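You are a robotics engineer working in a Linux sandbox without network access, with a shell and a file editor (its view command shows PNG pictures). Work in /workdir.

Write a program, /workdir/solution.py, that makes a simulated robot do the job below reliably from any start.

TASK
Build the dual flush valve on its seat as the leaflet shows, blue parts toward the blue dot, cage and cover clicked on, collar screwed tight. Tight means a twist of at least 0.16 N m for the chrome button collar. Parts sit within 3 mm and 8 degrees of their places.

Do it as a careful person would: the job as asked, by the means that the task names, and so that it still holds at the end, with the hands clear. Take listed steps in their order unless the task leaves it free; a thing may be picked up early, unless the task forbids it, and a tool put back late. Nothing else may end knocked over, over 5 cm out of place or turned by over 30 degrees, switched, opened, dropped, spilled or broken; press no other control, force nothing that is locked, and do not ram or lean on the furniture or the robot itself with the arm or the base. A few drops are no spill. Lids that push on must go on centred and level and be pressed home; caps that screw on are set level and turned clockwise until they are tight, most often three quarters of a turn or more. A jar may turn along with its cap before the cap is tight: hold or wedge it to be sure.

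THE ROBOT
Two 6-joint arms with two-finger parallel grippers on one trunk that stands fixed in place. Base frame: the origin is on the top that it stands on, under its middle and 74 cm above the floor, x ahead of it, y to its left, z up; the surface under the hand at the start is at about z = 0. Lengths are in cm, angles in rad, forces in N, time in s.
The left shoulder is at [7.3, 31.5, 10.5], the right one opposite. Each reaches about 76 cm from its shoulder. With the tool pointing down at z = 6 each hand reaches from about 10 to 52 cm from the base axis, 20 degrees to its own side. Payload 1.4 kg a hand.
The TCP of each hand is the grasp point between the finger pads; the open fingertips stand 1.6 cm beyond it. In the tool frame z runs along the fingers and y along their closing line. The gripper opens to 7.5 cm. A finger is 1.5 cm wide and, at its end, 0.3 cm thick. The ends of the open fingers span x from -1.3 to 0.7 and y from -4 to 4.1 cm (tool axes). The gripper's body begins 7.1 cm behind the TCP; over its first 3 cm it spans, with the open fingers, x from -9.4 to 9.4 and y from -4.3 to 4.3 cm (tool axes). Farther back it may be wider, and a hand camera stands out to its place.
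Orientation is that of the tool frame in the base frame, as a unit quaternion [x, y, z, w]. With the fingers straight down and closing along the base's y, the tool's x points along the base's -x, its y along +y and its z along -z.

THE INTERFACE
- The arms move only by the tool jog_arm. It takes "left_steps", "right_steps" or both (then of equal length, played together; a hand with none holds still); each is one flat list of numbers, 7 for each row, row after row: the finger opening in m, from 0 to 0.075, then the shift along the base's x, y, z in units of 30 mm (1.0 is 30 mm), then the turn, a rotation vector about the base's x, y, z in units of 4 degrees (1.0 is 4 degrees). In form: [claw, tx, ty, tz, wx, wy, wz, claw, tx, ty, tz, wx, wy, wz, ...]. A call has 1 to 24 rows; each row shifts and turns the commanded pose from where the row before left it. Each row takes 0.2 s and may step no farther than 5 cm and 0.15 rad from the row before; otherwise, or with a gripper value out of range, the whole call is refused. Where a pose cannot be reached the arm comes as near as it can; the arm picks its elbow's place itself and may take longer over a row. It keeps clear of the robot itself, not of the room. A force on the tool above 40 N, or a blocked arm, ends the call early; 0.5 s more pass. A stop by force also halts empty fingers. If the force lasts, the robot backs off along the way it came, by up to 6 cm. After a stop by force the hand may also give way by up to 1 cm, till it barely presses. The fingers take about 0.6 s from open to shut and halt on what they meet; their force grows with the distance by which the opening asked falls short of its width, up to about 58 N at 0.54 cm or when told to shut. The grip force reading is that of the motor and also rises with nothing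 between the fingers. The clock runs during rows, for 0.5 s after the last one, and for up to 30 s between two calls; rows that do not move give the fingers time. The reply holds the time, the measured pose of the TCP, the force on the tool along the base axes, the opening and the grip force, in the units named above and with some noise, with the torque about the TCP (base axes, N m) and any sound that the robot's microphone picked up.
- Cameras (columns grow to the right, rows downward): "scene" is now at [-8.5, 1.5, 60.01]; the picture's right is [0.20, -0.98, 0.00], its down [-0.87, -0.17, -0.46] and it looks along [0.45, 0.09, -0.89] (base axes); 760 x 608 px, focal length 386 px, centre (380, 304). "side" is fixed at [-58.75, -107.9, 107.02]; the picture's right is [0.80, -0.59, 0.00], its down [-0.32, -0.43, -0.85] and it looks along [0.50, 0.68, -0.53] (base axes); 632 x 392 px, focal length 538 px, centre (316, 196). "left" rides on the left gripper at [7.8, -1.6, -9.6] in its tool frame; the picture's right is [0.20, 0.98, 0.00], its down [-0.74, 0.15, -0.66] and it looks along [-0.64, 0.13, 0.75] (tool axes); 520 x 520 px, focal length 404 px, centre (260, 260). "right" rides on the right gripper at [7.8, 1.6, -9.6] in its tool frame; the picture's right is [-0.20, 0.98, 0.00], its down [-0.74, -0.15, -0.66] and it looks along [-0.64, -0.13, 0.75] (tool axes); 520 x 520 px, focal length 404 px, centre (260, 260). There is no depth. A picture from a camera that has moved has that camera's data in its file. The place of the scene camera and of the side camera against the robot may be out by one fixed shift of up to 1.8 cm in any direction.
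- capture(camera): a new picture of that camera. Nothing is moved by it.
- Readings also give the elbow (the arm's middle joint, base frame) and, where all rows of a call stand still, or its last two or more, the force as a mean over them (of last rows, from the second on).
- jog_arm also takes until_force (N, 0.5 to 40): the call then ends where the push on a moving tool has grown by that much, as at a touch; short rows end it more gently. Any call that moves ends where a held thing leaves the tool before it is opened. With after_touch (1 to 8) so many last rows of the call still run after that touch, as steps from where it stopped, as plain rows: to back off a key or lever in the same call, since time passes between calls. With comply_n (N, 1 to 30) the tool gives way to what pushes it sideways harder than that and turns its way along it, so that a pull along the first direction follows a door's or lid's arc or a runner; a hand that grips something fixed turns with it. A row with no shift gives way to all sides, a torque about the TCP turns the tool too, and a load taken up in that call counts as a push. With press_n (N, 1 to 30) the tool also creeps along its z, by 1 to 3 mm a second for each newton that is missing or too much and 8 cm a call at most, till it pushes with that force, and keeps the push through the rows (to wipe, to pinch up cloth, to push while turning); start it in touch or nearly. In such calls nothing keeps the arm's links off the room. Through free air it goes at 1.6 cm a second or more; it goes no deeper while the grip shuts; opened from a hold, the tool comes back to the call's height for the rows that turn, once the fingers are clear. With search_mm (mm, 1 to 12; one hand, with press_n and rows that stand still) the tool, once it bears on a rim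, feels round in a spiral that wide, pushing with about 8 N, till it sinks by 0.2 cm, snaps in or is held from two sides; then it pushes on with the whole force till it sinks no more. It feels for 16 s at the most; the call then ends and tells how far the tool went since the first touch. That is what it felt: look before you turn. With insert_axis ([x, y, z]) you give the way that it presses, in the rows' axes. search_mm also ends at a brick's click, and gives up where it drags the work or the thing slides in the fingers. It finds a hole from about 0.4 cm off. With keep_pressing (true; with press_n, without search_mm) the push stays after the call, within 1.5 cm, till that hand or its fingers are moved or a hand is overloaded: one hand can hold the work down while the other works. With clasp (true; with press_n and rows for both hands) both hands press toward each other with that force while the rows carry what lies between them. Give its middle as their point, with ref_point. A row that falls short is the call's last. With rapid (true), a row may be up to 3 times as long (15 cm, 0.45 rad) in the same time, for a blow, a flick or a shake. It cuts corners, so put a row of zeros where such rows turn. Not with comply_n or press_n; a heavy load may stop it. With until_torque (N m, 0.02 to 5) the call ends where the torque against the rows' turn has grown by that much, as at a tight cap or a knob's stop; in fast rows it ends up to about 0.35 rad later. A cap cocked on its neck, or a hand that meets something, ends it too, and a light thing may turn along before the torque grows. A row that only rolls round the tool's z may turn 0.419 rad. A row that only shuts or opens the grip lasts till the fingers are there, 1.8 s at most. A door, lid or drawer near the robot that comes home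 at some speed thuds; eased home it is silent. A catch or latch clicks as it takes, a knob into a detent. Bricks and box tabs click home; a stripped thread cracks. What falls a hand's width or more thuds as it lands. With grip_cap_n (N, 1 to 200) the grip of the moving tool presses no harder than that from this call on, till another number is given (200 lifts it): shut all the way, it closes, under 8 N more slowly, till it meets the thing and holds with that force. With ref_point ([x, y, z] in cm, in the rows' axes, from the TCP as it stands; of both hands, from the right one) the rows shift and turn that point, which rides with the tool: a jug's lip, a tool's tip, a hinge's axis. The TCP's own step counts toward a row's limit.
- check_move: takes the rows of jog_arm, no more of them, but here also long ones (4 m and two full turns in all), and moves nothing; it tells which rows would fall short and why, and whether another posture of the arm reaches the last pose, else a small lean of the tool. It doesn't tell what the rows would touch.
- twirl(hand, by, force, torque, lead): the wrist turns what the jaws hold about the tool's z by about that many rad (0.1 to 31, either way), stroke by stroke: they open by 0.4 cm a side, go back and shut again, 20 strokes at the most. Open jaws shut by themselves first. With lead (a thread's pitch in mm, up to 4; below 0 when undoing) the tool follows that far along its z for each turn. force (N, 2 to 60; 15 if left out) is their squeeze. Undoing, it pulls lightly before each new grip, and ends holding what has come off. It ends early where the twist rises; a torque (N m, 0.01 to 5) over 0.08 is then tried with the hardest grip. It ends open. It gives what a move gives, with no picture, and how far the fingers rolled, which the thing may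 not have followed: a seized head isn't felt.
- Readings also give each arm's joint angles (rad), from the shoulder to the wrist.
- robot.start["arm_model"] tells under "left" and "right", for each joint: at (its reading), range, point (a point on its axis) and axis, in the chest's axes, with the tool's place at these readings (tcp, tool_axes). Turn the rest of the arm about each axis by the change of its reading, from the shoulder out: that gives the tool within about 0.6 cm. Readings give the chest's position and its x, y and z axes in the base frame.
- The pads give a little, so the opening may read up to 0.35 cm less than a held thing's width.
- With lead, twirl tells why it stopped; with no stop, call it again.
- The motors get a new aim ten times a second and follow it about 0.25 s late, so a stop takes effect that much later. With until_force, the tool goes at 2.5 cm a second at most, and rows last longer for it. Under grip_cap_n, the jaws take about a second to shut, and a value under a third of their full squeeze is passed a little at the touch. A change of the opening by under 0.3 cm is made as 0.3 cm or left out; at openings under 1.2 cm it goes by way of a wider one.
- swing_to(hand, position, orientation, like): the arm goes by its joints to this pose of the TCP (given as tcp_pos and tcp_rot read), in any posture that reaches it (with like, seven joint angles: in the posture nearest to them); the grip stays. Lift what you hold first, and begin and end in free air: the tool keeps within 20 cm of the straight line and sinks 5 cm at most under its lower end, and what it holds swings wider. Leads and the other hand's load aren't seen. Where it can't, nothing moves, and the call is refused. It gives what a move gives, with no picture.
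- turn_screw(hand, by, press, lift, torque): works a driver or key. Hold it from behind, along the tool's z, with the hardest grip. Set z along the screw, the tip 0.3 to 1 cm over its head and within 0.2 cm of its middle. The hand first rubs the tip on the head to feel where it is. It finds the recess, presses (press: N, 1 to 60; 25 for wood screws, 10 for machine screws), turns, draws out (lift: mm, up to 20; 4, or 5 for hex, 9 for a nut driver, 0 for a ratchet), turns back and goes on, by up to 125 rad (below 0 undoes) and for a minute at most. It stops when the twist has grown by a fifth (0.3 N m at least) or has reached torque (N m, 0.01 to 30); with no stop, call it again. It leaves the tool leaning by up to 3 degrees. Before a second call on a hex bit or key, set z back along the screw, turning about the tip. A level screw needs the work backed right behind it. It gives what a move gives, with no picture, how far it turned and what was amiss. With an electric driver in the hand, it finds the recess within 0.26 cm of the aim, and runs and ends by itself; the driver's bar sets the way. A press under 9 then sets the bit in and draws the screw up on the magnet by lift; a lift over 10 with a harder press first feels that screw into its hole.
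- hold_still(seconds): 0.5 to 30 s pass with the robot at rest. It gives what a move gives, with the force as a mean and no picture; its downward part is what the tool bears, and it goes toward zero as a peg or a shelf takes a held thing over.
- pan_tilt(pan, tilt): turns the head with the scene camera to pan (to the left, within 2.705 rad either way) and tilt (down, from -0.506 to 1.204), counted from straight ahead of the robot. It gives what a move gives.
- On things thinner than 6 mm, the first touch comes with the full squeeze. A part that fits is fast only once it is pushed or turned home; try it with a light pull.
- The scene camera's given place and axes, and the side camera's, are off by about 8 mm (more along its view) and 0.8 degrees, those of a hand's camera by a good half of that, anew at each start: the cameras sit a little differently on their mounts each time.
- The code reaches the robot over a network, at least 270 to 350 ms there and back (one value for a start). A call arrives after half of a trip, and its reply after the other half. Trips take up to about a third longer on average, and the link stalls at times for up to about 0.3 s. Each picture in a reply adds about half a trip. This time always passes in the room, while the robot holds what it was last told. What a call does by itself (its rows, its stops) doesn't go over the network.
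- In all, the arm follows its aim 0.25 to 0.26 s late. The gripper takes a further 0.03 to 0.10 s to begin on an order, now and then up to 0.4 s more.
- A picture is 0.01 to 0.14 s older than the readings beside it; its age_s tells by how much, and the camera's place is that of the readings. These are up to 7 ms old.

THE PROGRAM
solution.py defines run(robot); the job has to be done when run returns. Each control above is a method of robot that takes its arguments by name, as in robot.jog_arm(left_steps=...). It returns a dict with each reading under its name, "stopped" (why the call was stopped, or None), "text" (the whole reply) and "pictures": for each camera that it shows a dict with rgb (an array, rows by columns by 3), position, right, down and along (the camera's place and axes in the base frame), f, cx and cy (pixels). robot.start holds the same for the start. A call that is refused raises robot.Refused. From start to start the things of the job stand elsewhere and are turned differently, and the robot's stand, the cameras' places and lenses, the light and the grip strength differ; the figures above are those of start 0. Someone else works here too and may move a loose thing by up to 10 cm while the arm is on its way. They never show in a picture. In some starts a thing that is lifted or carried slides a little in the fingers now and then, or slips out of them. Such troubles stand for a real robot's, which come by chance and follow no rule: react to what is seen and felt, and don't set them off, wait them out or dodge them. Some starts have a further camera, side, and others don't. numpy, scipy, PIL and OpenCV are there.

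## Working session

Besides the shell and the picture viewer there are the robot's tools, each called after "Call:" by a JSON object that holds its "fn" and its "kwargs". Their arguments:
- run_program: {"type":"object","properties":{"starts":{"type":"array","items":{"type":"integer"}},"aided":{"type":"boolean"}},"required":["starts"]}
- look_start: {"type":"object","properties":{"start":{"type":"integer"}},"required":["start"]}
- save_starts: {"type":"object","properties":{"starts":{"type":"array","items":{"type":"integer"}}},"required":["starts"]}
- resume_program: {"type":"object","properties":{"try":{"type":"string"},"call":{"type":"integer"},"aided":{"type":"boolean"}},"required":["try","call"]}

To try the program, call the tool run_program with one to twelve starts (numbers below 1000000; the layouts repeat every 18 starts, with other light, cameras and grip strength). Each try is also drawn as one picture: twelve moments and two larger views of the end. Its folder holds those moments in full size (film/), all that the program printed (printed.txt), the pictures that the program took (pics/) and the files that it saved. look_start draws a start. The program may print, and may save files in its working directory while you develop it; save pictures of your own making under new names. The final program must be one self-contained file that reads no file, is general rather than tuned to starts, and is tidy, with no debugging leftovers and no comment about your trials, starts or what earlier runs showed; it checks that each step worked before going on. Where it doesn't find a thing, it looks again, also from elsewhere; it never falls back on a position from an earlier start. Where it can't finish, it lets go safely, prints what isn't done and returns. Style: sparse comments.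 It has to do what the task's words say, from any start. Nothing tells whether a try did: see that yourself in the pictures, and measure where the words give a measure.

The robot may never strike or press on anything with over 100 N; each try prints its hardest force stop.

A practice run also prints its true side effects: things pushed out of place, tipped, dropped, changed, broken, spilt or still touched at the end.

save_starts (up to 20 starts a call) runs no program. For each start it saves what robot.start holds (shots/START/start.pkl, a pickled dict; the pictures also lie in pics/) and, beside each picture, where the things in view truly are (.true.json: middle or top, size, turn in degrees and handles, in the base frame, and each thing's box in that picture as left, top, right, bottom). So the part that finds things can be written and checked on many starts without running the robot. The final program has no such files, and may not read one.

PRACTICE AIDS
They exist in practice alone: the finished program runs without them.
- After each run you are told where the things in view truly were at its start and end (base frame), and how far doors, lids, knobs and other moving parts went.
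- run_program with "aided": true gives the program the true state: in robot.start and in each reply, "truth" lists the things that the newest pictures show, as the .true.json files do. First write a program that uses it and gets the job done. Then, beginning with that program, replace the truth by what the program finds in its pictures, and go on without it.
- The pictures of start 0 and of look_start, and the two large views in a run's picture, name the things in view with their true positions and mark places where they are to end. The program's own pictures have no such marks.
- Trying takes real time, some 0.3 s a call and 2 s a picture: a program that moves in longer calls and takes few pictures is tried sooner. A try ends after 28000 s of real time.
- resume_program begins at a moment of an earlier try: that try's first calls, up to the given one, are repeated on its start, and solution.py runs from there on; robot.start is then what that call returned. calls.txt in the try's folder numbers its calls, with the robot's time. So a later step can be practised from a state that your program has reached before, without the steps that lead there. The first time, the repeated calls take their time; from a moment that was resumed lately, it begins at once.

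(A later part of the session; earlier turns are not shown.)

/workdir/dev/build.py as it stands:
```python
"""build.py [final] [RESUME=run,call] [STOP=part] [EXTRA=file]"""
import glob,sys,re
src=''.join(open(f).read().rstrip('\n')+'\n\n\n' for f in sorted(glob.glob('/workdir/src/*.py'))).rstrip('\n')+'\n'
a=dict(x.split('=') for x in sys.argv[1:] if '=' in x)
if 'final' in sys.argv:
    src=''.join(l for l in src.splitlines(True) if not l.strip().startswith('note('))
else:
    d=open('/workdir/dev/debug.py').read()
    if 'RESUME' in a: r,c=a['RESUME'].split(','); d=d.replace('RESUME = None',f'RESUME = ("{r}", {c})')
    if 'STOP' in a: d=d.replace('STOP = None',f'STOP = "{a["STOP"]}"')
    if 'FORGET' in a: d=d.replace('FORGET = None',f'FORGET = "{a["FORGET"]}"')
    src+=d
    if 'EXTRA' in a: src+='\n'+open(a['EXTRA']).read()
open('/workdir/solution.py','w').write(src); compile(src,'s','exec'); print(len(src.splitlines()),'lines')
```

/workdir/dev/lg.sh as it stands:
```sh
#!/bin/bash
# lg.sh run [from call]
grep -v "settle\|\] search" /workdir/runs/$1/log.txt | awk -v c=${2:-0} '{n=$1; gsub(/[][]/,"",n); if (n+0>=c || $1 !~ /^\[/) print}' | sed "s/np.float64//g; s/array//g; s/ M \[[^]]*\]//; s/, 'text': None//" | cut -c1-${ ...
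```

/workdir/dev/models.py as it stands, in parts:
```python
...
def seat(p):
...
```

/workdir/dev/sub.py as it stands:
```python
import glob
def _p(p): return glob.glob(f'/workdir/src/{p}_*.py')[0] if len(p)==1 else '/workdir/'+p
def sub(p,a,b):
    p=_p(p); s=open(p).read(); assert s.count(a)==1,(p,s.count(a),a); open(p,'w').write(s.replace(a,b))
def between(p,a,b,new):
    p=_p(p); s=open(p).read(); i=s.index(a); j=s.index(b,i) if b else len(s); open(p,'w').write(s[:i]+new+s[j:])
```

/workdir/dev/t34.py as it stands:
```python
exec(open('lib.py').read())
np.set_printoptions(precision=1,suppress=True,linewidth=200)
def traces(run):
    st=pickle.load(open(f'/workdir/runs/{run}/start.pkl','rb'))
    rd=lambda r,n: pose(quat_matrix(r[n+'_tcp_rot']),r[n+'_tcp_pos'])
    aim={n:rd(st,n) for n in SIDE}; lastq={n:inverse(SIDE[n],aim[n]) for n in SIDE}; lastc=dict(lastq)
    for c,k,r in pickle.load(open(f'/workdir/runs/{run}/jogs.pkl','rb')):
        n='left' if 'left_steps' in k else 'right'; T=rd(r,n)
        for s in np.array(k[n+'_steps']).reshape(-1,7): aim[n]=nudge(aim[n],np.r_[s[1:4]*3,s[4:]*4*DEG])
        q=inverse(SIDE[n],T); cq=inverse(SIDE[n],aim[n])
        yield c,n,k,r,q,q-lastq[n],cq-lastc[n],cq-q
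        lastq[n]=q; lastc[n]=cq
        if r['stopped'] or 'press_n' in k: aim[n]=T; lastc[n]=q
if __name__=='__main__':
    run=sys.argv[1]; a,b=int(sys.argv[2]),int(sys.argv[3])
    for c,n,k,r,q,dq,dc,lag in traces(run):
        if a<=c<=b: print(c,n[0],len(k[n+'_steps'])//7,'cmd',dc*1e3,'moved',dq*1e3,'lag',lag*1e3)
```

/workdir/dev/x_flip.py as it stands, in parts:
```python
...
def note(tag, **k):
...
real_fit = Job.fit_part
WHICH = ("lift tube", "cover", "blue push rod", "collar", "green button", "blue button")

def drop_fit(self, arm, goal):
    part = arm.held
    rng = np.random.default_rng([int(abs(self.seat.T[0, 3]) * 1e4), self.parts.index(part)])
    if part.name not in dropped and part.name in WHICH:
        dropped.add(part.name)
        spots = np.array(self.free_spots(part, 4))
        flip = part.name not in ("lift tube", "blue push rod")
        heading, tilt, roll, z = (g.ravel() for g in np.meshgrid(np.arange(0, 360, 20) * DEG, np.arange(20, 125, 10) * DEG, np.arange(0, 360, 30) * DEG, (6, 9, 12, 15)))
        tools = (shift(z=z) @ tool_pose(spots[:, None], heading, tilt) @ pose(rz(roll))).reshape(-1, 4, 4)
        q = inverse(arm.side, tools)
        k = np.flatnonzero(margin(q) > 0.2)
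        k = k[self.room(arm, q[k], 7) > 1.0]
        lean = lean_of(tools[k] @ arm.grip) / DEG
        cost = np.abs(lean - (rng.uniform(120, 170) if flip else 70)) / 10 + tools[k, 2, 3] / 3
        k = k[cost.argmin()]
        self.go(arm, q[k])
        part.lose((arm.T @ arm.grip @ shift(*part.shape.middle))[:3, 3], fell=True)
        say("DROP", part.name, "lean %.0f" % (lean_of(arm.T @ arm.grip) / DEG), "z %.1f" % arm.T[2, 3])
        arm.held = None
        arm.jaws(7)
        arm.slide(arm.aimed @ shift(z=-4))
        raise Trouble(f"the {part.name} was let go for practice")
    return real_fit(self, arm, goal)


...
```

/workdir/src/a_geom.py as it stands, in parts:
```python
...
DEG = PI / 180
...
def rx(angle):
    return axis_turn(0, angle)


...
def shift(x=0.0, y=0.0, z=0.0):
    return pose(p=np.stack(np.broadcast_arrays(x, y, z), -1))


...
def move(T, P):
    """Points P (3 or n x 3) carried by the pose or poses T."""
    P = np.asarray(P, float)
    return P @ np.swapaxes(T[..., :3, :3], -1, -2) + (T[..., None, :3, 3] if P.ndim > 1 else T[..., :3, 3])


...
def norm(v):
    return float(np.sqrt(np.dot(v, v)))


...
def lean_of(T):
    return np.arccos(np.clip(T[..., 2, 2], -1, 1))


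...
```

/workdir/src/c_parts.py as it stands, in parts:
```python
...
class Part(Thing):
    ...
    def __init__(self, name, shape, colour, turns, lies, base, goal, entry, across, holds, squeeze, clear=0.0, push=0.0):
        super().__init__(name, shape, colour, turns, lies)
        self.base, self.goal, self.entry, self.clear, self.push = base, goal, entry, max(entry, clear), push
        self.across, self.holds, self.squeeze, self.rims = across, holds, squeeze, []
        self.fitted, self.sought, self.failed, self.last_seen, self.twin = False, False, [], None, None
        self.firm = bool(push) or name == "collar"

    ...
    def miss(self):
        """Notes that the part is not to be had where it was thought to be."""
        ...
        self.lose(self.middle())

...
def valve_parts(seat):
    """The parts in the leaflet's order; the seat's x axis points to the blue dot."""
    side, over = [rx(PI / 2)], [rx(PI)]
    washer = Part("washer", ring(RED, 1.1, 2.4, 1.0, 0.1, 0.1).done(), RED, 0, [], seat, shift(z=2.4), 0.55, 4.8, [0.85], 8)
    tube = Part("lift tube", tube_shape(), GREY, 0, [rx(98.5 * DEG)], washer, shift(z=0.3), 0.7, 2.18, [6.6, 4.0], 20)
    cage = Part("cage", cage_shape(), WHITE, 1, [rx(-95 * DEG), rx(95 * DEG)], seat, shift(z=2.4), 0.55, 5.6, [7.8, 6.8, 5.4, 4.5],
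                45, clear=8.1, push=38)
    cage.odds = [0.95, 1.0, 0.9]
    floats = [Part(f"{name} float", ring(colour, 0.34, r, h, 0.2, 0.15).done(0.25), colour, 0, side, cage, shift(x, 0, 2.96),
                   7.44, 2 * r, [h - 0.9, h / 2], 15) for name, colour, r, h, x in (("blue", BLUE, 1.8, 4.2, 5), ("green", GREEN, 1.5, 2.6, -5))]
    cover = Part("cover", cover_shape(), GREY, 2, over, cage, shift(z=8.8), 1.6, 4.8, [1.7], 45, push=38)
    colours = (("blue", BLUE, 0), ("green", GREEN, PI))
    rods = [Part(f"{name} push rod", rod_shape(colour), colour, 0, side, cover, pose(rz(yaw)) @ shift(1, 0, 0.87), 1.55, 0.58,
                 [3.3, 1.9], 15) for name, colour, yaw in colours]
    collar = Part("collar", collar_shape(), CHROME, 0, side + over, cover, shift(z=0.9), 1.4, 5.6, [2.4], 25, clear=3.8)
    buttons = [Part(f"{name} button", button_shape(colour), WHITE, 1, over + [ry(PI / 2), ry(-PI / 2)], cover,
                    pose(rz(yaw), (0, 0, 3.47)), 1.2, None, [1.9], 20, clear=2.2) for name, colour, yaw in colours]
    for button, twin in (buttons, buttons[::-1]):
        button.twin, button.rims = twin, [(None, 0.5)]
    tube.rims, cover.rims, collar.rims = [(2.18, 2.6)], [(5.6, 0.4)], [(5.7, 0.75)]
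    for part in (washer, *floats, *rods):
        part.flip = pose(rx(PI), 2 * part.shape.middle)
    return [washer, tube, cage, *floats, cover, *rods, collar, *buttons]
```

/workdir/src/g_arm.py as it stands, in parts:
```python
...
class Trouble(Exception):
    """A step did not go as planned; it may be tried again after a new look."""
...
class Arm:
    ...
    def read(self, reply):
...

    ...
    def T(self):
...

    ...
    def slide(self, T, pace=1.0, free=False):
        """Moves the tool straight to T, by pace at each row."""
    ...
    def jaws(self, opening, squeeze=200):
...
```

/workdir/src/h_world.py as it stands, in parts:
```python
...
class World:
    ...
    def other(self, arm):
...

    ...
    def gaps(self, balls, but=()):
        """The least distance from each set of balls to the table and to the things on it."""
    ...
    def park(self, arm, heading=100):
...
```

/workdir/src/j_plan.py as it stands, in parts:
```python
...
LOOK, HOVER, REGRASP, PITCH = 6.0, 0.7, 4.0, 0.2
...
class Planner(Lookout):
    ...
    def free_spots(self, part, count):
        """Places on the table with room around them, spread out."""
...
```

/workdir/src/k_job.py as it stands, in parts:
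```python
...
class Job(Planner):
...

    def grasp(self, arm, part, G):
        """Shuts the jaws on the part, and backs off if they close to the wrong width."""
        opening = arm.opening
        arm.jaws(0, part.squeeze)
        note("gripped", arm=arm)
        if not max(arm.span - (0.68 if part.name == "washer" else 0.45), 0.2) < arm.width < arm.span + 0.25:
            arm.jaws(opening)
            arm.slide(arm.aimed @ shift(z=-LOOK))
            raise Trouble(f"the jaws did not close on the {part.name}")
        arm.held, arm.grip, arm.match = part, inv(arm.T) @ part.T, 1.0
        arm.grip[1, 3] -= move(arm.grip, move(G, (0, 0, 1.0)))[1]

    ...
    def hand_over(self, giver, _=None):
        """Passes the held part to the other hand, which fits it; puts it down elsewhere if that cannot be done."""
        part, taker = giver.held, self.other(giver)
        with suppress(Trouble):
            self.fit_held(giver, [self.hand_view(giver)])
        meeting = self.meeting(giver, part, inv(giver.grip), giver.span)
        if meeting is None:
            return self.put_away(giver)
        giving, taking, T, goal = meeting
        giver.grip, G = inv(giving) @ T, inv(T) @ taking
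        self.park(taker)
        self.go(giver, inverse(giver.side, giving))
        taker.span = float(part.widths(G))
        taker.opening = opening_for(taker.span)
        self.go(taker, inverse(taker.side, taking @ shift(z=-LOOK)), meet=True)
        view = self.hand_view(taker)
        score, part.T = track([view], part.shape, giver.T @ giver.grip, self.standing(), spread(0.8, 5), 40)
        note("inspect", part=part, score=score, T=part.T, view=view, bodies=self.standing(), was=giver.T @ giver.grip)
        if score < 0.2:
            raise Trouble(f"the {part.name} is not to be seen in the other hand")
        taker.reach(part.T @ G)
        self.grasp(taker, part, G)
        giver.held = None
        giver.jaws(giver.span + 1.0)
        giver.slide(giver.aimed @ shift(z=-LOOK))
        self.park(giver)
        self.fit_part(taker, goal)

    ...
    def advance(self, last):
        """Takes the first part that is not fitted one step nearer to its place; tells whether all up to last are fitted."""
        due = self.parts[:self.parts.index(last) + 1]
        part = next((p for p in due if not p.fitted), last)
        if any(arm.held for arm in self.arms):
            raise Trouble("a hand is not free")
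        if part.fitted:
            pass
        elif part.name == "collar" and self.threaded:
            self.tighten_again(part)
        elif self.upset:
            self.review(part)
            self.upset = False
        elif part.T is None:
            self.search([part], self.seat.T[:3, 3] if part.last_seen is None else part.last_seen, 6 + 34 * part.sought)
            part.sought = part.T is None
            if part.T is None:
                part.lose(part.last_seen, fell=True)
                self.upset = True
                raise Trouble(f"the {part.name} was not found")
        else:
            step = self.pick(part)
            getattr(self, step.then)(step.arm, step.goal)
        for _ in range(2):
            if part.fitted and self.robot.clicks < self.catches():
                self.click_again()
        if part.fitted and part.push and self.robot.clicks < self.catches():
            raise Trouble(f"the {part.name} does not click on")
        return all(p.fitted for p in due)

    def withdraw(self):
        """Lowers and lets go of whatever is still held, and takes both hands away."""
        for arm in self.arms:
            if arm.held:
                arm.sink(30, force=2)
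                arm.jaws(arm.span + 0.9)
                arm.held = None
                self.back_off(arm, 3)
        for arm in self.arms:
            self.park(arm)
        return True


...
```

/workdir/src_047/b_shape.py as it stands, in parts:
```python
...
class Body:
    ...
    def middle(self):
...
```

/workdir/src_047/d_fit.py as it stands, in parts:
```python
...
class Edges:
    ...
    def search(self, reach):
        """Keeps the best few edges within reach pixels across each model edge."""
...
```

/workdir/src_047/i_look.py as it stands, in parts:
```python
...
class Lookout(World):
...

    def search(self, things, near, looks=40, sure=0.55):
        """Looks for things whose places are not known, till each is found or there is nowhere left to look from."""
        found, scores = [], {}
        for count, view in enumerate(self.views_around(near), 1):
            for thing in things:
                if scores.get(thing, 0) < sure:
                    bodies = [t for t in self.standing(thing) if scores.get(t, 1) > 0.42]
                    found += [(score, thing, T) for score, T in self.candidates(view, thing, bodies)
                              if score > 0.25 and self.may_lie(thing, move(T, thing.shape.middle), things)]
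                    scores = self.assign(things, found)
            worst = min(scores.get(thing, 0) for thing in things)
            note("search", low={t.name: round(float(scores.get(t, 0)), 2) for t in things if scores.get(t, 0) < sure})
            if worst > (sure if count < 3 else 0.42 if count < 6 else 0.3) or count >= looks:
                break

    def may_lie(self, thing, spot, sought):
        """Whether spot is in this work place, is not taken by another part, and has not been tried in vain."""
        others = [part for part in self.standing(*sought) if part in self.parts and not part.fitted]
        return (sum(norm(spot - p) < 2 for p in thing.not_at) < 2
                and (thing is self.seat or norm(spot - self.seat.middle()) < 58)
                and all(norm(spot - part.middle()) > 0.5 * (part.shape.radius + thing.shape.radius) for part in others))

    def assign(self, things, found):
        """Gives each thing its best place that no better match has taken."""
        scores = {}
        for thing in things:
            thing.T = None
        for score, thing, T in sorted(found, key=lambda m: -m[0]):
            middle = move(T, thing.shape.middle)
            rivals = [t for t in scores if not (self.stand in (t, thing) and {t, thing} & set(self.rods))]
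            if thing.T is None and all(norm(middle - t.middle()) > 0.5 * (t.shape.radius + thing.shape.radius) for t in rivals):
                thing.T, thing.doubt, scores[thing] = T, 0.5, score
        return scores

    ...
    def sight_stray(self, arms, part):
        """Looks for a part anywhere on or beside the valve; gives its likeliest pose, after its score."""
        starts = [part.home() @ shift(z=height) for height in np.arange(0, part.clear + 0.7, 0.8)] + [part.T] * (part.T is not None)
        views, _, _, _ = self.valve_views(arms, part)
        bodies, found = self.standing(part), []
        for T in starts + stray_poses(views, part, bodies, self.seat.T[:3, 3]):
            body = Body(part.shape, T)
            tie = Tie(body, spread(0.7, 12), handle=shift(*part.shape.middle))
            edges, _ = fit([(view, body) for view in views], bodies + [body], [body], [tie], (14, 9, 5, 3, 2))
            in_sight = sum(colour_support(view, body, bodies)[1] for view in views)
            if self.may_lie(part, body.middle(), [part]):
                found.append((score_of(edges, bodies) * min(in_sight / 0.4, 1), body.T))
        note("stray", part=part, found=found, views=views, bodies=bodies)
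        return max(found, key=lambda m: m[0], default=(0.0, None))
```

View /workdir/v/a.jpg

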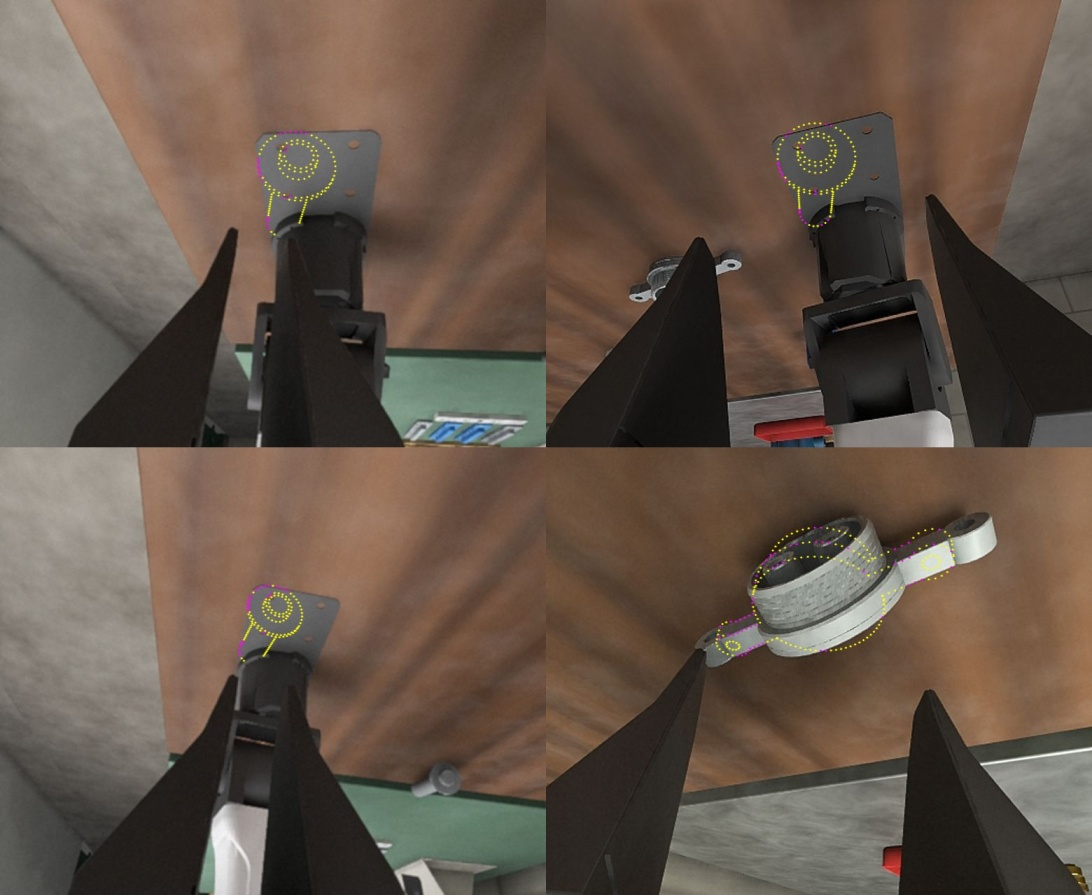

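```bash
cd /workdir && f(){ dev/lg.sh $1 $2 175 | grep "DROP\|stray\|TRUTH\|TROUBLE\|inspect\|plan\|gripped\|set down\|reach" | sed 's/ seat \[.*//; s/ F \[[^]]*\]//; s/edges [0-9.]* [0-9]* //; s/{} //' ; }; f 048_start9 0 | awk '/TROUBLE the jaws|slipped/{for(i=NR-5;i<NR;i++) if(!(i in p)){print a[i]; p[i]=1}; print; p[NR]=1} {a[NR]=$0}' | cut -c1-130; echo; f 048_start9 0 | grep -A12 "DROP green b" | cut -c1-130
```

```text
[45] plan washer right cost 0.7+1.1 tilt -0 tcp z 2.17 at [16.33  1.71 -0.  ]  []
[49] inspect washer score 0.78 moved [-2.8 -0.4 0.4mm -0.0 0.4 0.0deg] z 0.04
[53]   reach {'crept': ([-0.04, -0.04, -0.44])} [0.2 0.4 4.3mm -0.1 -0.8 -0.1deg] w 6.99
[54]   gripped  w 0.0
[56] TROUBLE the jaws did not close on the washer
[122]   gripped  w 2.09
[130] inspect lift tube score 0.63 moved [4.1 -1.7 3.5mm 0.4 0.2 0.8deg] z 25.97
[130]    TRUTH ([24.7, -0.9, 26.7], 70, -67.0)
[133]   reach {'crept': ([0., 0., 0.])} [-0.1 1.1 -0.2mm 0.1 0.2 0.1deg] w 4.41
[134]   gripped  w 2.46
[136] TROUBLE the jaws did not close on the lift tube
[155]   gripped  w 2.0
[165] inspect lift tube score 0.63 moved [3.7 -1.7 1.3mm 0.4 0.5 0.9deg] z 25.40
[165]    TRUTH ([24.9, -0.9, 26.1], 70, -77.0)
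[168]   reach {'crept': ([-0.,  0., -0.])} [0.6 -0.3 0.3mm -0.1 0.1 0.2deg] w 4.35
[169]   gripped  w 2.67
[171] TROUBLE the jaws did not close on the lift tube
[400]   gripped  w 4.52
[430] plan blue push rod right cost 0.2+0.3 tilt 20 tcp z 3.99 at [ 28.43 -28.9    0.6 ]  []
[432] inspect blue push rod score 0.46 moved [-1.3 -3.4 -0.2mm -1.1 -0.2 0.0deg] z 0.67
[435]   reach {'crept': ([0., 0., 0.])} [-0.4 -1.3 -0.6mm -0.1 -0.1 -0.2deg] w 2.78
[436]   gripped  w 0.52
[438] TROUBLE the right arm stopped short (the blue push rod slipped out)
[569] plan collar left cost 0.8+2.9 tilt 30 tcp z 3.05 at [33.4  -7.69 15.78]  []
[573] inspect collar score 0.24 moved [1.4 5.4 -0.2mm -0.4 -1.1 0.0deg] z 15.76
[573]    TRUTH ([18.8, -56.0, 1.7], 0, 165.0)
[576]   reach {'crept': ([ 0., -0., -0.])} [-0.4 -0.1 0.6mm -0.0 0.1 -0.0deg] w 7.31
[577]   gripped  w 0.0
[579] TROUBLE the jaws did not close on the collar
[581] plan collar right cost 1.0+2.7 tilt 35 tcp z 3.02 at [33.54 -7.15 15.76]  []
[586] inspect collar score 0.26 moved [-3.1 -1.1 -2.5mm -2.4 -0.1 -0.0deg] z 15.52
[586]    TRUTH ([18.8, -56.0, 1.7], 0, 165.0)
[589]   reach {'crept': ([ 0.,  0., -0.])} [0.1 0.3 0.1mm 0.1 0.1 -0.1deg] w 7.28
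[590]   gripped  w 0.0
[592] TROUBLE the jaws did not close on the collar

[844] DROP green button lean 90 z 8.9
[846] TROUBLE the green button was let go for practice
[868] inspect green button score 0.50 moved [-3.3 1.9 -0.1mm -21.2 -4.0 -2.2deg] z 2.03
[868]    TRUTH ([40.6, -67.8, 1.0], 90, 107.0)
[868] TROUBLE no grasp brings the green button to its place
[891] inspect green button score 0.30 moved [-5.4 12.1 9.0mm 2.4 -8.3 1.4deg] z 3.10
[891]    TRUTH ([40.6, -67.8, 1.0], 90, 107.0)
[891] TROUBLE the green button is not where it was seen
[914] inspect green button score 0.36 moved [-144.6 -37.2 0.6mm 0.0 -0.0 -2.3deg] z 2.26
[914]    TRUTH ([40.6, -67.8, 1.0], 90, 107.0)
[914] plan green button left cost 1.0+2.0 tilt -180 tcp z -0.22 at [-6.72 20.4   2.26] RESCUE []
[919] inspect green button score 0.19 moved [-5.5 -3.1 -0.4mm -1.1 -2.0 2.3deg] z 2.22
[919]    TRUTH ([40.6, -67.8, 1.0], 90, 107.0)
```

```bash
cd /workdir && dev/lg.sh 048_start9 49 200 | sed -n 2,3p; grep "stray" runs/048*/log.txt | cut -c6-120;  f(){ dev/lg.sh $1 $2 175 | grep "DROP\|TRUTH\|TROUBLE\|inspect\|plan\|gripped\|set down\|sink\|held" | sed 's/ seat \[.*//; s/ F \[[^]]*\]//; s/edges [0-9.]* [0-9]* //; s/{} //; s/local.*//; s/base [^g]*//' ; }; for w in "blue push" "blue button" "green button"; do f 048_start12 0 | grep -A13 "DROP $w" | grep -v "TRUTH\|practice" | cut -c1-120; done
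```

```text
[53]   reach {'crept': ([-0.04, -0.04, -0.44])} [0.2 0.4 4.3mm -0.1 -0.8 -0.1deg] F [0.5 1.  8. ] w 6.99
[54]   gripped {}  F [0.03 0.4  2.32] w 0.0
048_start9/log.txt:[569] stray collar [('0.45', [33.4, -7.6, 17.5], 2), ('0.45', [33.4, -7.6, 17.5], 2), ('0.43', [
048_start9/log.txt:[971] stray green button [('0.44', [31.6, -4.7, 19.5], 141), ('0.40', [32.3, -5.4, 19.3], 164), 
[352] DROP blue push rod lean 68 z 5.9
[369] inspect blue push rod score 0.77 moved [0.6 -0.2 1.2mm -0.1 -0.1 0.1deg] z 0.39
[369] plan blue push rod right cost 1.0+0.6 tilt -90 tcp z 1.85 at [ 40.01 -42.51   0.4 ] RESCUE []
[371] inspect blue push rod score 0.72 moved [-3.4 -1.4 -0.6mm 0.1 0.1 -0.9deg] z 0.35
[378]   sink {'rows': 3, 'gone': -0.03} [0.0 -0.1 0.3mm 0.0 0.0 0.0deg] w 1.98
[379]   gripped  w 0.49
[386] inspect blue push rod score 0.67 moved [0.8 -5.6 2.8mm 0.5 2.0 -1.0deg] z 27.44
[390]   gripped  w 0.49
[400] held blue push rod own 0.73/48 0.59/20 grip [-0.3 0.0 0.6mm -0.1 -2.1 0.1deg] 
[406] held blue push rod own 0.73/49 0.57/20 grip [0.0 -0.0 -0.0mm 0.0 -0.1 -0.0deg] 
[638] DROP blue button lean 90 z 9.3
[649] inspect blue button score 0.69 moved [0.8 -8.5 5.3mm -0.1 -0.1 0.2deg] z 0.45
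[649] plan blue button right cost 1.0+2.2 tilt -180 tcp z 1.10 at [ 32.35 -47.86   0.45] RESCUE []
[651] inspect blue button score 0.78 moved [-1.3 0.5 -0.5mm -0.1 0.1 0.1deg] z 0.41
[659]   gripped  w 2.18
[666] inspect blue button score 0.41 moved [-1.5 -3.4 2.8mm -3.0 -6.3 -2.5deg] z 26.65
[670]   gripped  w 4.03
[681] held blue button own 0.56/117 0.53/24 grip [0.0 0.1 -0.0mm -0.3 0.1 -0.2deg] 
[685] held blue button own 0.58/117 0.60/25 grip [0.2 -0.0 -0.3mm 0.0 -0.0 -0.0deg] 
[686]   sink {'rows': 5, 'gone': 1.28} [-1.2 -0.5 -12.8mm 0.2 0.0 -0.2deg] w 4.03
[709] DROP green button lean 91 z 9.5
[720] inspect green button score 0.65 moved [7.0 -4.9 3.4mm 0.7 -0.1 -6.5deg] z 2.38
[720] plan green button right cost 1.0+4.1 tilt 110 tcp z 1.70 at [ 53.79 -39.68   2.38] RESCUE []
[722] inspect green button score 0.66 moved [-1.7 -1.9 0.8mm -0.3 0.2 -0.1deg] z 2.46
[726]   gripped  w 4.06
[734] inspect green button score 0.72 moved [1.5 -2.8 1.4mm 1.1 -1.7 2.5deg] z 27.25
[741]   gripped  w 1.92
[752] held green button own 0.42/58 0.33/27 grip [0.2 0.0 -0.7mm -0.5 -1.6 -0.4deg] 
[756] held green button own 0.35/69 0.42/23 grip [0.8 0.1 -1.2mm -0.8 0.9 -0.5deg] 
[760] held green button own 0.34/68 0.36/21 grip [-0.1 0.0 0.1mm -0.1 -0.1 0.1deg] 
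```

```bash
cd /workdir && dev/lg.sh 048_start9 56 170 | head -6; grep -n "^5[0-3] " runs/048_start9/calls.txt | cut -c1-100; cd dev; python3 t34.py 048_start9 50 54 2>&1 | cut -c1-200 | tail -8; python3 - <<'EOF'
import cv2,numpy as np,glob
f=sorted(glob.glob('../runs/048_start9/o00[45]*_inspect_washer.jpg')+glob.glob('../runs/048_start9/o006*_inspect_washer.jpg'))[:2]+['../runs/048_start9/o0569_stray_collar.jpg']
ims=[cv2.imread(x) for x in f]
im=np.vstack([np.hstack(ims[:2]),ims[2]]); cv2.imwrite('../v/a.jpg',cv2.resize(im,None,fx=0.6,fy=0.6,interpolation=cv2.INTER_AREA))
EOF
```

```text
[56] TROUBLE the jaws did not close on the washer
[58] plan washer right cost 0.8+1.1 tilt 5 tcp z 2.17 at [16.05  1.67  0.04]  []
[60] inspect washer score 0.76 edges 0.78 131 moved [63.0 3.2 0.1mm 0.2 -0.3 -0.0deg] z 0.05
[60] plan washer right cost 0.7+1.1 tilt -0 tcp z 2.17 at [22.35  1.99  0.05]  []
[62] inspect washer score 0.80 edges 0.75 167 moved [-0.7 -0.4 -0.6mm -0.6 -0.0 0.0deg] z -0.01
[65]   reach {'crept': ([ 0., -0.,  0.])} [-0.9 0.1 1.0mm 0.0 -0.2 -0.0deg] F [ 1.1 -0.9  0.9] w 6.99
50:50 156.9 s jog_arm
51:51 158.9 s jog_arm
52:52 161.3 s jog_arm
53:53 162.7 s jog_arm
50 r 4 cmd [   0.6   12.9   89.1 -102.2  -14.9   14.3] moved [  0.8  10.7  88.  -97.3  -2.6   5.2] lag [ -3.7  13.    5.2 -13.   -9.   -0.8]
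51 r 6 cmd [  0.4   6.8  23.6 -33.8  16.    0.3] moved [ -8.8  10.6  18.3 -32.   -4.9  -8.9] lag [  5.4   9.2  10.4 -14.8  11.9   8.4]
52 r 8 cmd [ -1.6  24.7  63.9 -90.9  -6.5  -1.4] moved [  5.5  19.4  49.6 -72.1   4.5   5.7] lag [ -1.7  14.5  24.8 -33.6   0.9   1.3]
53 r 3 cmd [  5.9   4.   12.6 -16.7   0.    5.5] moved [ 6.5 -1.4  8.1 -9.8 12.8  6.9] lag [ -2.3  19.9  29.2 -40.4 -11.9  -0.1]
54 r 2 cmd [0. 0. 0. 0. 0. 0.] moved [  1.1   8.5  21.8 -34.7  -9.4   5.4] lag [-3.4 11.4  7.4 -5.7 -2.5 -5.5]
```

View /workdir/v/a.jpg

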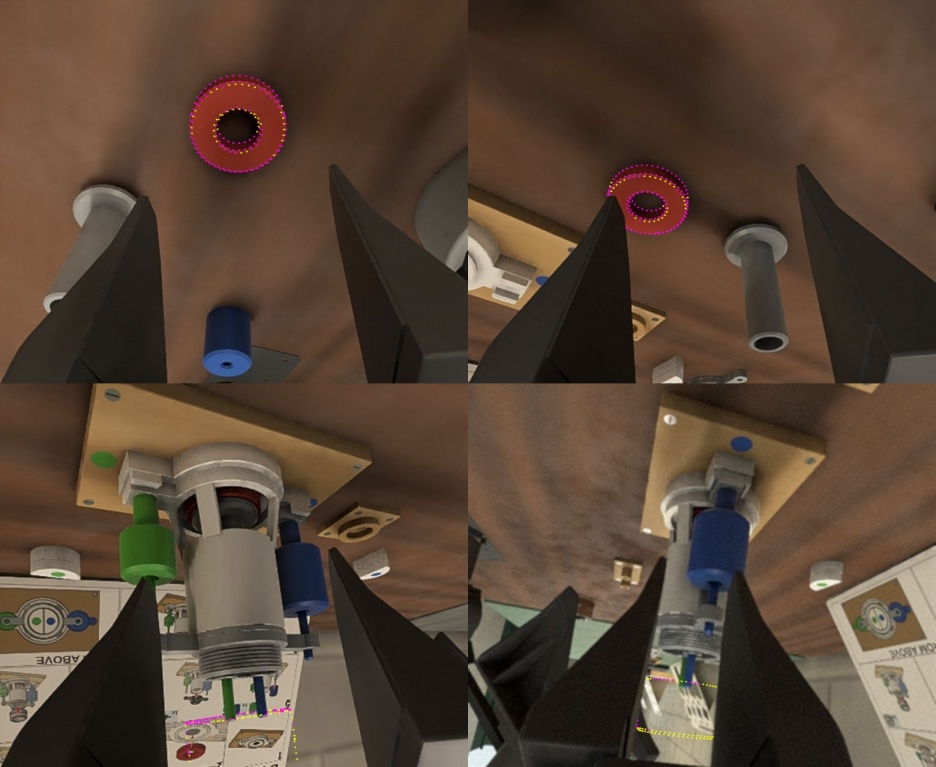

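```bash
cd /workdir && python3 - <<'EOF'
import pickle,glob,re,numpy as np
for f in sorted(glob.glob('runs/048*/log.txt')):
    L=open(f).read().splitlines()
    for i,l in enumerate(L):
        if 'TROUBLE' in l and 'slipped out' in l:
            c=int(l[1:l.index(']')]); g=[int(x[1:x.index(']')]) for x in L[:i] if 'gripped' in x]
            J={n:r for n,k,r in pickle.load(open(f[:-7]+'jogs.pkl','rb'))}
            a='left' if 'left' in l else 'right'
            print(f[5:-8],l[l.index('('):],'dt %.1f'%(J[c]['clock']-J[g[-1]]['clock']),'from',J[g[-1]][a+'_tcp_pos'],'at',J[c][a+'_tcp_pos'],J[c]['stopped'][:40]); print([x[:110] for x in L[i+1:] if 'TRUTH' in x or 'plan' in x][:1])
EOF
dev/lg.sh 048_start8 84 160 | head -4; python3 - <<'EOF'
import cv2,numpy as np,glob
f=sorted(glob.glob('/workdir/runs/048_start8/film/*'))
print([x.split('/')[-1] for x in f])
EOF
```

```text
048_start8 (the lift tube slipped out) dt 25.0 from [39.64, 38.0, 7.18] at [28.63, -33.71, 6.4] stopped in row 24 (left hand): the held 
['[110]    TRUTH ([31.0, -47.6, 1.6], 98, -7.0) seat [33.89 11.94]']
048_start9 (the blue push rod slipped out) dt 8.6 from [26.99, -29.53, 3.78] at [24.78, -39.72, 12.59] stopped in row 24 (right hand): the held
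['[453]    TRUTH ([17.2, -45.5, 0.3], 90, -52.0) seat [33.47 -7.2 ]']
[84]   gripped {}  F [-0.47 -0.17  0.78] w 2.11
[89]    REPLY stopped in row 24 (left hand): the held thing left the tool; the commanded pose is now the measured one ['stopped in row 24 (left hand): the held 
[89] TROUBLE the left arm stopped short (the lift tube slipped out)
[110] inspect lift tube score 0.26 edges 0.13 97 moved [15.8 -5.8 -0.3mm 0.3 1.8 -12.0deg] z 2.19
['00_0s.png', '01_51s.png', '02_121s.png', '03_151s.png', '04_243s.png', '05_322s.png', '06_417s.png', '07_487s.png', '08_526s.png', '09_585s.png', '10_650s.png', '11_696s.png']
```

```bash
cd /workdir/dev && cat > e7.py <<'EOF'
from sub import *
sub('i','''    def search(self, things, near, looks=40, sure=0.55):
        """Looks for things whose places are not known, till each is found or there is nowhere left to look from."""''','''    def search(self, things, near, looks=40, sure=0.55, patience=6):
        """Looks for things whose places are not known; a poor match will do only after patience many looks."""''')
sub('i','0.42 if count < 6 else 0.3','0.42 if count < patience else 0.3')
between('i','        return (sum(norm(spot - p) < 2','    def assign','''        return (sum(norm(spot - p) < max(2, 0.7 * thing.shape.radius) for p in thing.not_at) < 2
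                and (thing is self.seat or abs(spot[1] - self.seat.T[1, 3]) < 62)
                and (abs(spot[0] - 6) > 4.5 or abs(abs(spot[1]) - 30) > 11)
                and all(norm(spot - part.middle()) > 0.5 * (part.shape.radius + thing.shape.radius) for part in others))

''')
sub('i','''"""Whether spot is in this work place, is not''','''"""Whether spot is on this table, is not on an arm's foot, is not''')
sub('i','''is not on an arm's foot, is not taken by another part, and has not been tried in vain."""''','''is taken neither by an arm's foot nor by another part, and has not been tried in vain."""''')
sub('i','''            self.park(arm)
        arms = [arm for worker''','''            self.park(arm)
            arm.jaws(7.5)
        arms = [arm for worker''')
sub('i','''            if self.may_lie(part, body.middle(), [part]):
''','''            borne = self.gaps(np.c_[move(body.T, part.shape.points), np.full(len(part.shape.points), 0.5)], [part]) < 0
            if borne and self.may_lie(part, body.middle(), [part]):
''')
sub('c','GREY, 2, over, cage','GREY, 2, over + [rx(107 * DEG)], cage')
sub('c','self.fitted, self.sought, self.failed, self.last_seen, self.twin = False, False, [], None, None','self.fitted, self.searches, self.failed, self.last_seen, self.twin = False, 0, [], None, None')
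sub('k','''            self.search([part], self.seat.T[:3, 3] if part.last_seen is None else part.last_seen, 6 + 34 * part.sought)
            part.sought = part.T is None
''','''            part.searches += 1
            near = self.seat.T[:3, 3] if part.last_seen is None else part.last_seen
            self.search([part], near, looks=6 if part.searches == 1 else 40, patience=6 * part.searches)
''')
between('k','    def grasp(self','        arm.held, arm.grip, arm.match =','''    def grasp(self, arm, part, G, slack=0.25):
        """Shuts the jaws on the part, and backs off if they close to the wrong width."""
        opening = arm.opening
        arm.jaws(0, part.squeeze)
        note("gripped", arm=arm)
        if not max(arm.span - (0.68 if part.name == "washer" else 0.45), 0.2) < arm.width < arm.span + slack:
            empty = arm.width < 0.2
            arm.jaws(opening)
            arm.slide(arm.aimed @ shift(z=-LOOK))
            if empty and not self.other(arm).held:
                part.miss()
            raise Trouble(f"the jaws did not close on the {part.name}")
        part.searches = 0
''')
sub('k','self.grasp(taker, part, G)','self.grasp(taker, part, G, slack=0.9)')
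sub('dev/x_flip.py','''        arm.slide(arm.aimed @ shift(z=-4))
''','')
sub('dev/x_flip.py','''spots = np.array(self.free_spots(part, 4))''','''spots = np.array(sorted(self.free_spots(part, 14), key=lambda p: norm(p - [25, self.seat.T[1, 3], 0]))[:5])''')
sub('dev/x_flip.py','''        lean = lean_of(tools[k]''','''        if not len(k):
            return real_fit(self, arm, goal)
        lean = lean_of(tools[k]''')
sub('dev/x_flip.py','WHICH = ("lift tube", "cover", "blue push rod", "collar", "green button", "blue button")','WHICH = ("lift tube", "cage", "cover", "green push rod", "collar", "green button")')
EOF
python3 e7.py && cd .. && python3 dev/build.py EXTRA=dev/x_flip.py
```

```text
2804 lines
```

Call:
{"fn": "run_program", "kwargs": {"starts": [14,15,16,17], "aided": true}}

```text
start 14: the program ran to its end; ended at 1647 s after 642 calls; force stops 0; side effects: none; picture: runs/049_start14/film.png
truly, at the start (base frame, cm): red valve washer middle [33.4, -2.6, 0.5], turned 0.0 degrees; grey lift tube middle [41.4, 39.6, 3.9], turned -12.0 degrees; blue float middle [19.1, 17.8, 2.1], turned 89.0 degrees; green float middle [45.1, -18.9, 1.3], turned 133.0 degrees; blue push rod middle [27.3, -9.6, 2.5], turned -90.0 degrees; blue dotted button middle [23.0, 7.8, 1.1], turned -130.0 degrees; green push rod middle [27.3, -13.8, 2.5], turned -90.0 degrees; green dotted button middle [15.5, -2.7, 1.1], turned -163.0 degrees; valve cage middle [16.2, -15.3, 3.1], turned 174.0 degrees; grey valve cover middle [26.2, 32.5, 1.2], turned 91.0 degrees; chrome button collar middle [38.0, -10.6, 1.7], turned -32.0 degrees; valve leaflet middle [63.0, 14.6, 13.3], turned -102.0 degrees
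truly, at the end (base frame, cm): red valve washer middle [33.3, 11.8, 2.9], turned 18.0 degrees; grey lift tube middle [33.3, 11.8, 6.7], turned -102.0 degrees; blue float middle [33.4, 16.8, 7.5], turned 28.0 degrees; green float middle [33.3, 6.8, 6.7], turned -158.0 degrees; blue push rod middle [33.3, 12.8, 14.0], turned -60.0 degrees; blue dotted button middle [23.0, 7.8, 1.1], turned -130.0 degrees; green push rod middle [26.5, -32.1, 0.3], turned 148.0 degrees; green dotted button middle [15.5, -2.7, 1.1], turned -163.0 degrees; valve cage middle [33.3, 11.8, 7.6], turned -90.0 degrees; grey valve cover middle [33.3, 11.8, 12.4], turned 90.0 degrees; chrome button collar middle [38.0, -10.6, 1.7], turned -32.0 degrees
Trying again: the lift tube was let go for practice
Trying again: the left arm stopped short (the cage slipped out)
Trying again: the cage was let go for practice
Trying again: the cover was let go for practice
Trying again: the green push rod was let go for practice
Trying again: no grasp brings the green push rod to its place
Trying again: no grasp brings the green push rod to its place
Trying again: the green push rod was not found
Trying again: no grasp brings the green push rod to its place
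Trying again: no grasp brings the green push rod to its place
Trying again: the green push rod was not found
Trying again: no grasp brings the green push rod to its place
Stopped: gave up on the green push rod. Not fitted: green push rod, collar, blue button, green button.

start 15: the program ran to its end; ended at 2193 s after 787 calls; force stops 0; side effects: none; picture: runs/049_start15/film.png
truly, at the start (base frame, cm): red valve washer middle [39.9, 6.7, 0.5], turned 164.0 degrees; grey lift tube middle [16.4, 18.3, 3.9], turned -126.0 degrees; blue float middle [21.6, 34.6, 2.1], turned -135.0 degrees; green float middle [37.2, 20.2, 1.3], turned -174.0 degrees; blue push rod middle [22.3, -14.6, 2.5], turned -90.0 degrees; blue dotted button middle [41.4, 41.8, 1.1], turned 62.0 degrees; green push rod middle [22.3, -18.8, 2.5], turned -90.0 degrees; green dotted button middle [9.7, -2.8, 1.1], turned 20.0 degrees; valve cage middle [50.8, -18.8, 3.1], turned -57.0 degrees; grey valve cover middle [25.1, 45.9, 1.2], turned 90.0 degrees; chrome button collar middle [35.6, -26.2, 1.7], turned 145.0 degrees; valve leaflet middle [57.0, 15.6, 13.3], turned -89.0 degrees
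truly, at the end (base frame, cm): red valve washer middle [28.2, 6.8, 2.9], turned 152.0 degrees; grey lift tube middle [28.2, 6.7, 6.7], turned -96.0 degrees; blue float middle [21.6, 34.6, 2.1], turned -135.0 degrees; green float middle [37.2, 20.2, 1.3], turned -174.0 degrees; blue dotted button middle [41.4, 41.8, 1.1], turned 62.0 degrees; green push rod middle [22.3, -18.8, 2.5], turned -90.0 degrees; green dotted button middle [9.7, -2.8, 1.1], turned 20.0 degrees; valve cage middle [42.9, -54.4, 5.2], turned -52.0 degrees; grey valve cover middle [25.1, 45.9, 1.2], turned 90.0 degrees; chrome button collar middle [35.6, -26.2, 1.7], turned 145.0 degrees
Trying again: the lift tube was let go for practice
Trying again: the jaws did not close on the lift tube
Trying again: the lift tube is not where it was seen
Trying again: the lift tube is not where it was seen
Trying again: the cage was let go for practice
Trying again: the cage was not found
Trying again: the cage was not found
Trying again: the cage was not found
Trying again: the cage was not found
Trying again: the cage was not found
Trying again: the cage was not found
Trying again: the cage was not found
Stopped: gave up on the cage. Not fitted: cage, blue float, green float, cover, blue push rod, green push rod, collar, blue button, green button.

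start 16: the program ran to its end; ended at 2323 s after 911 calls; force stops 0; side effects: none; picture: runs/049_start16/film.png
truly, at the start (base frame, cm): red valve washer middle [11.3, 16.6, 0.5], turned 20.0 degrees; grey lift tube middle [45.0, -5.1, 3.9], turned -177.0 degrees; blue float middle [25.8, 4.6, 2.1], turned -96.0 degrees; green float middle [32.9, -39.5, 1.3], turned -27.0 degrees; blue push rod middle [27.3, -29.6, 2.5], turned -90.0 degrees; blue dotted button middle [21.2, 11.6, 1.1], turned -25.0 degrees; green push rod middle [27.3, -33.8, 2.5], turned -90.0 degrees; green dotted button middle [53.6, -42.8, 1.1], turned 81.0 degrees; valve cage middle [16.2, -14.3, 3.1], turned 44.0 degrees; grey valve cover middle [35.0, 18.6, 1.2], turned 86.0 degrees; chrome button collar middle [51.7, -33.1, 1.7], turned 169.0 degrees; valve leaflet middle [63.9, -4.3, 13.3], turned -96.0 degrees
truly, at the end (base frame, cm): red valve washer middle [33.3, -8.2, 2.9], turned -10.0 degrees; grey lift tube middle [33.2, -8.2, 6.7], turned 54.0 degrees; blue float middle [33.3, -3.1, 7.5], turned -82.0 degrees; green float middle [33.3, -13.2, 6.7], turned 76.0 degrees; blue push rod middle [33.3, -7.3, 14.0], turned -76.0 degrees; blue dotted button middle [33.2, -7.2, 15.8], turned 91.0 degrees; green push rod middle [33.3, -9.2, 14.0], turned 3.0 degrees; green dotted button middle [44.9, 37.9, 1.0], turned 118.0 degrees; valve cage middle [33.3, -8.2, 7.6], turned -90.0 degrees; grey valve cover middle [33.3, -8.2, 12.4], turned 90.0 degrees; chrome button collar middle [33.3, -8.2, 13.8], turned -100.0 degrees
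Trying again: the lift tube was let go for practice
Trying again: the cage was let go for practice
Trying again: the cover was let go for practice
Trying again: the green push rod was let go for practice
Trying again: the collar was let go for practice
Trying again: the green button was let go for practice
Trying again: the green button does not stay in one place
Trying again: the green button does not stay in one place
Trying again: the green button does not stay in one place
Trying again: the green button does not stay in one place
Trying again: the green button does not stay in one place
Trying again: the green button does not stay in one place
Trying again: the green button does not stay in one place
Stopped: gave up on the green button. Not fitted: green button.

start 17: the program ran to its end; ended at 1705 s after 679 calls; force stops 0; side effects: none; picture: runs/049_start17/film.png
truly, at the start (base frame, cm): red valve washer middle [15.7, 25.0, 0.5], turned 163.0 degrees; grey lift tube middle [26.2, 36.4, 3.9], turned -103.0 degrees; blue float middle [24.6, 8.0, 2.1], turned -61.0 degrees; green float middle [19.1, -5.6, 1.3], turned -131.0 degrees; blue push rod middle [27.3, 0.4, 2.5], turned -90.0 degrees; blue dotted button middle [7.8, 51.4, 1.1], turned -10.0 degrees; green push rod middle [27.3, -3.8, 2.5], turned -90.0 degrees; green dotted button middle [15.6, 9.4, 1.1], turned -166.0 degrees; valve cage middle [45.4, -9.4, 3.1], turned 175.0 degrees; grey valve cover middle [40.8, 46.8, 1.2], turned -167.0 degrees; chrome button collar middle [45.4, 28.1, 1.7], turned 75.0 degrees; valve leaflet middle [62.9, 29.3, 13.3], turned -82.0 degrees
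truly, at the end (base frame, cm): red valve washer middle [33.3, 21.9, 2.9], turned 121.0 degrees; grey lift tube middle [33.3, 22.0, 6.7], turned 138.0 degrees; blue float middle [33.3, 26.8, 7.5], turned 42.0 degrees; green float middle [33.3, 16.8, 6.7], turned -142.0 degrees; blue dotted button middle [7.8, 51.4, 1.1], turned -10.0 degrees; green push rod middle [33.3, -12.4, 0.3], turned 117.0 degrees; green dotted button middle [15.6, 9.4, 1.1], turned -166.0 degrees; valve cage middle [33.3, 21.8, 7.6], turned -90.0 degrees; grey valve cover middle [33.3, 21.8, 12.4], turned -90.0 degrees; chrome button collar middle [45.4, 28.1, 1.7], turned 75.0 degrees; white water spreader middle [32.8, -72.9, 0.5], turned -90.0 degrees; grey nozzle strip middle [24.8, -85.9, 0.8], turned -90.0 degrees
Trying again: the left arm stopped short (the washer slipped out)
Trying again: the lift tube was let go for practice
Trying again: the cage was let go for practice
Trying again: the left arm stopped short (the cover slipped out)
Trying again: the green push rod was let go for practice
Trying again: the right arm cannot reach that far
Trying again: no grasp brings the green push rod to its place
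Trying again: no grasp brings the green push rod to its place
Trying again: no grasp brings the green push rod to its place
Trying again: no grasp brings the green push rod to its place
Trying again: no grasp brings the green push rod to its place
Trying again: no grasp brings the green push rod to its place
Stopped: gave up on the green push rod. Not fitted: green push rod, collar, blue button, green button.
```

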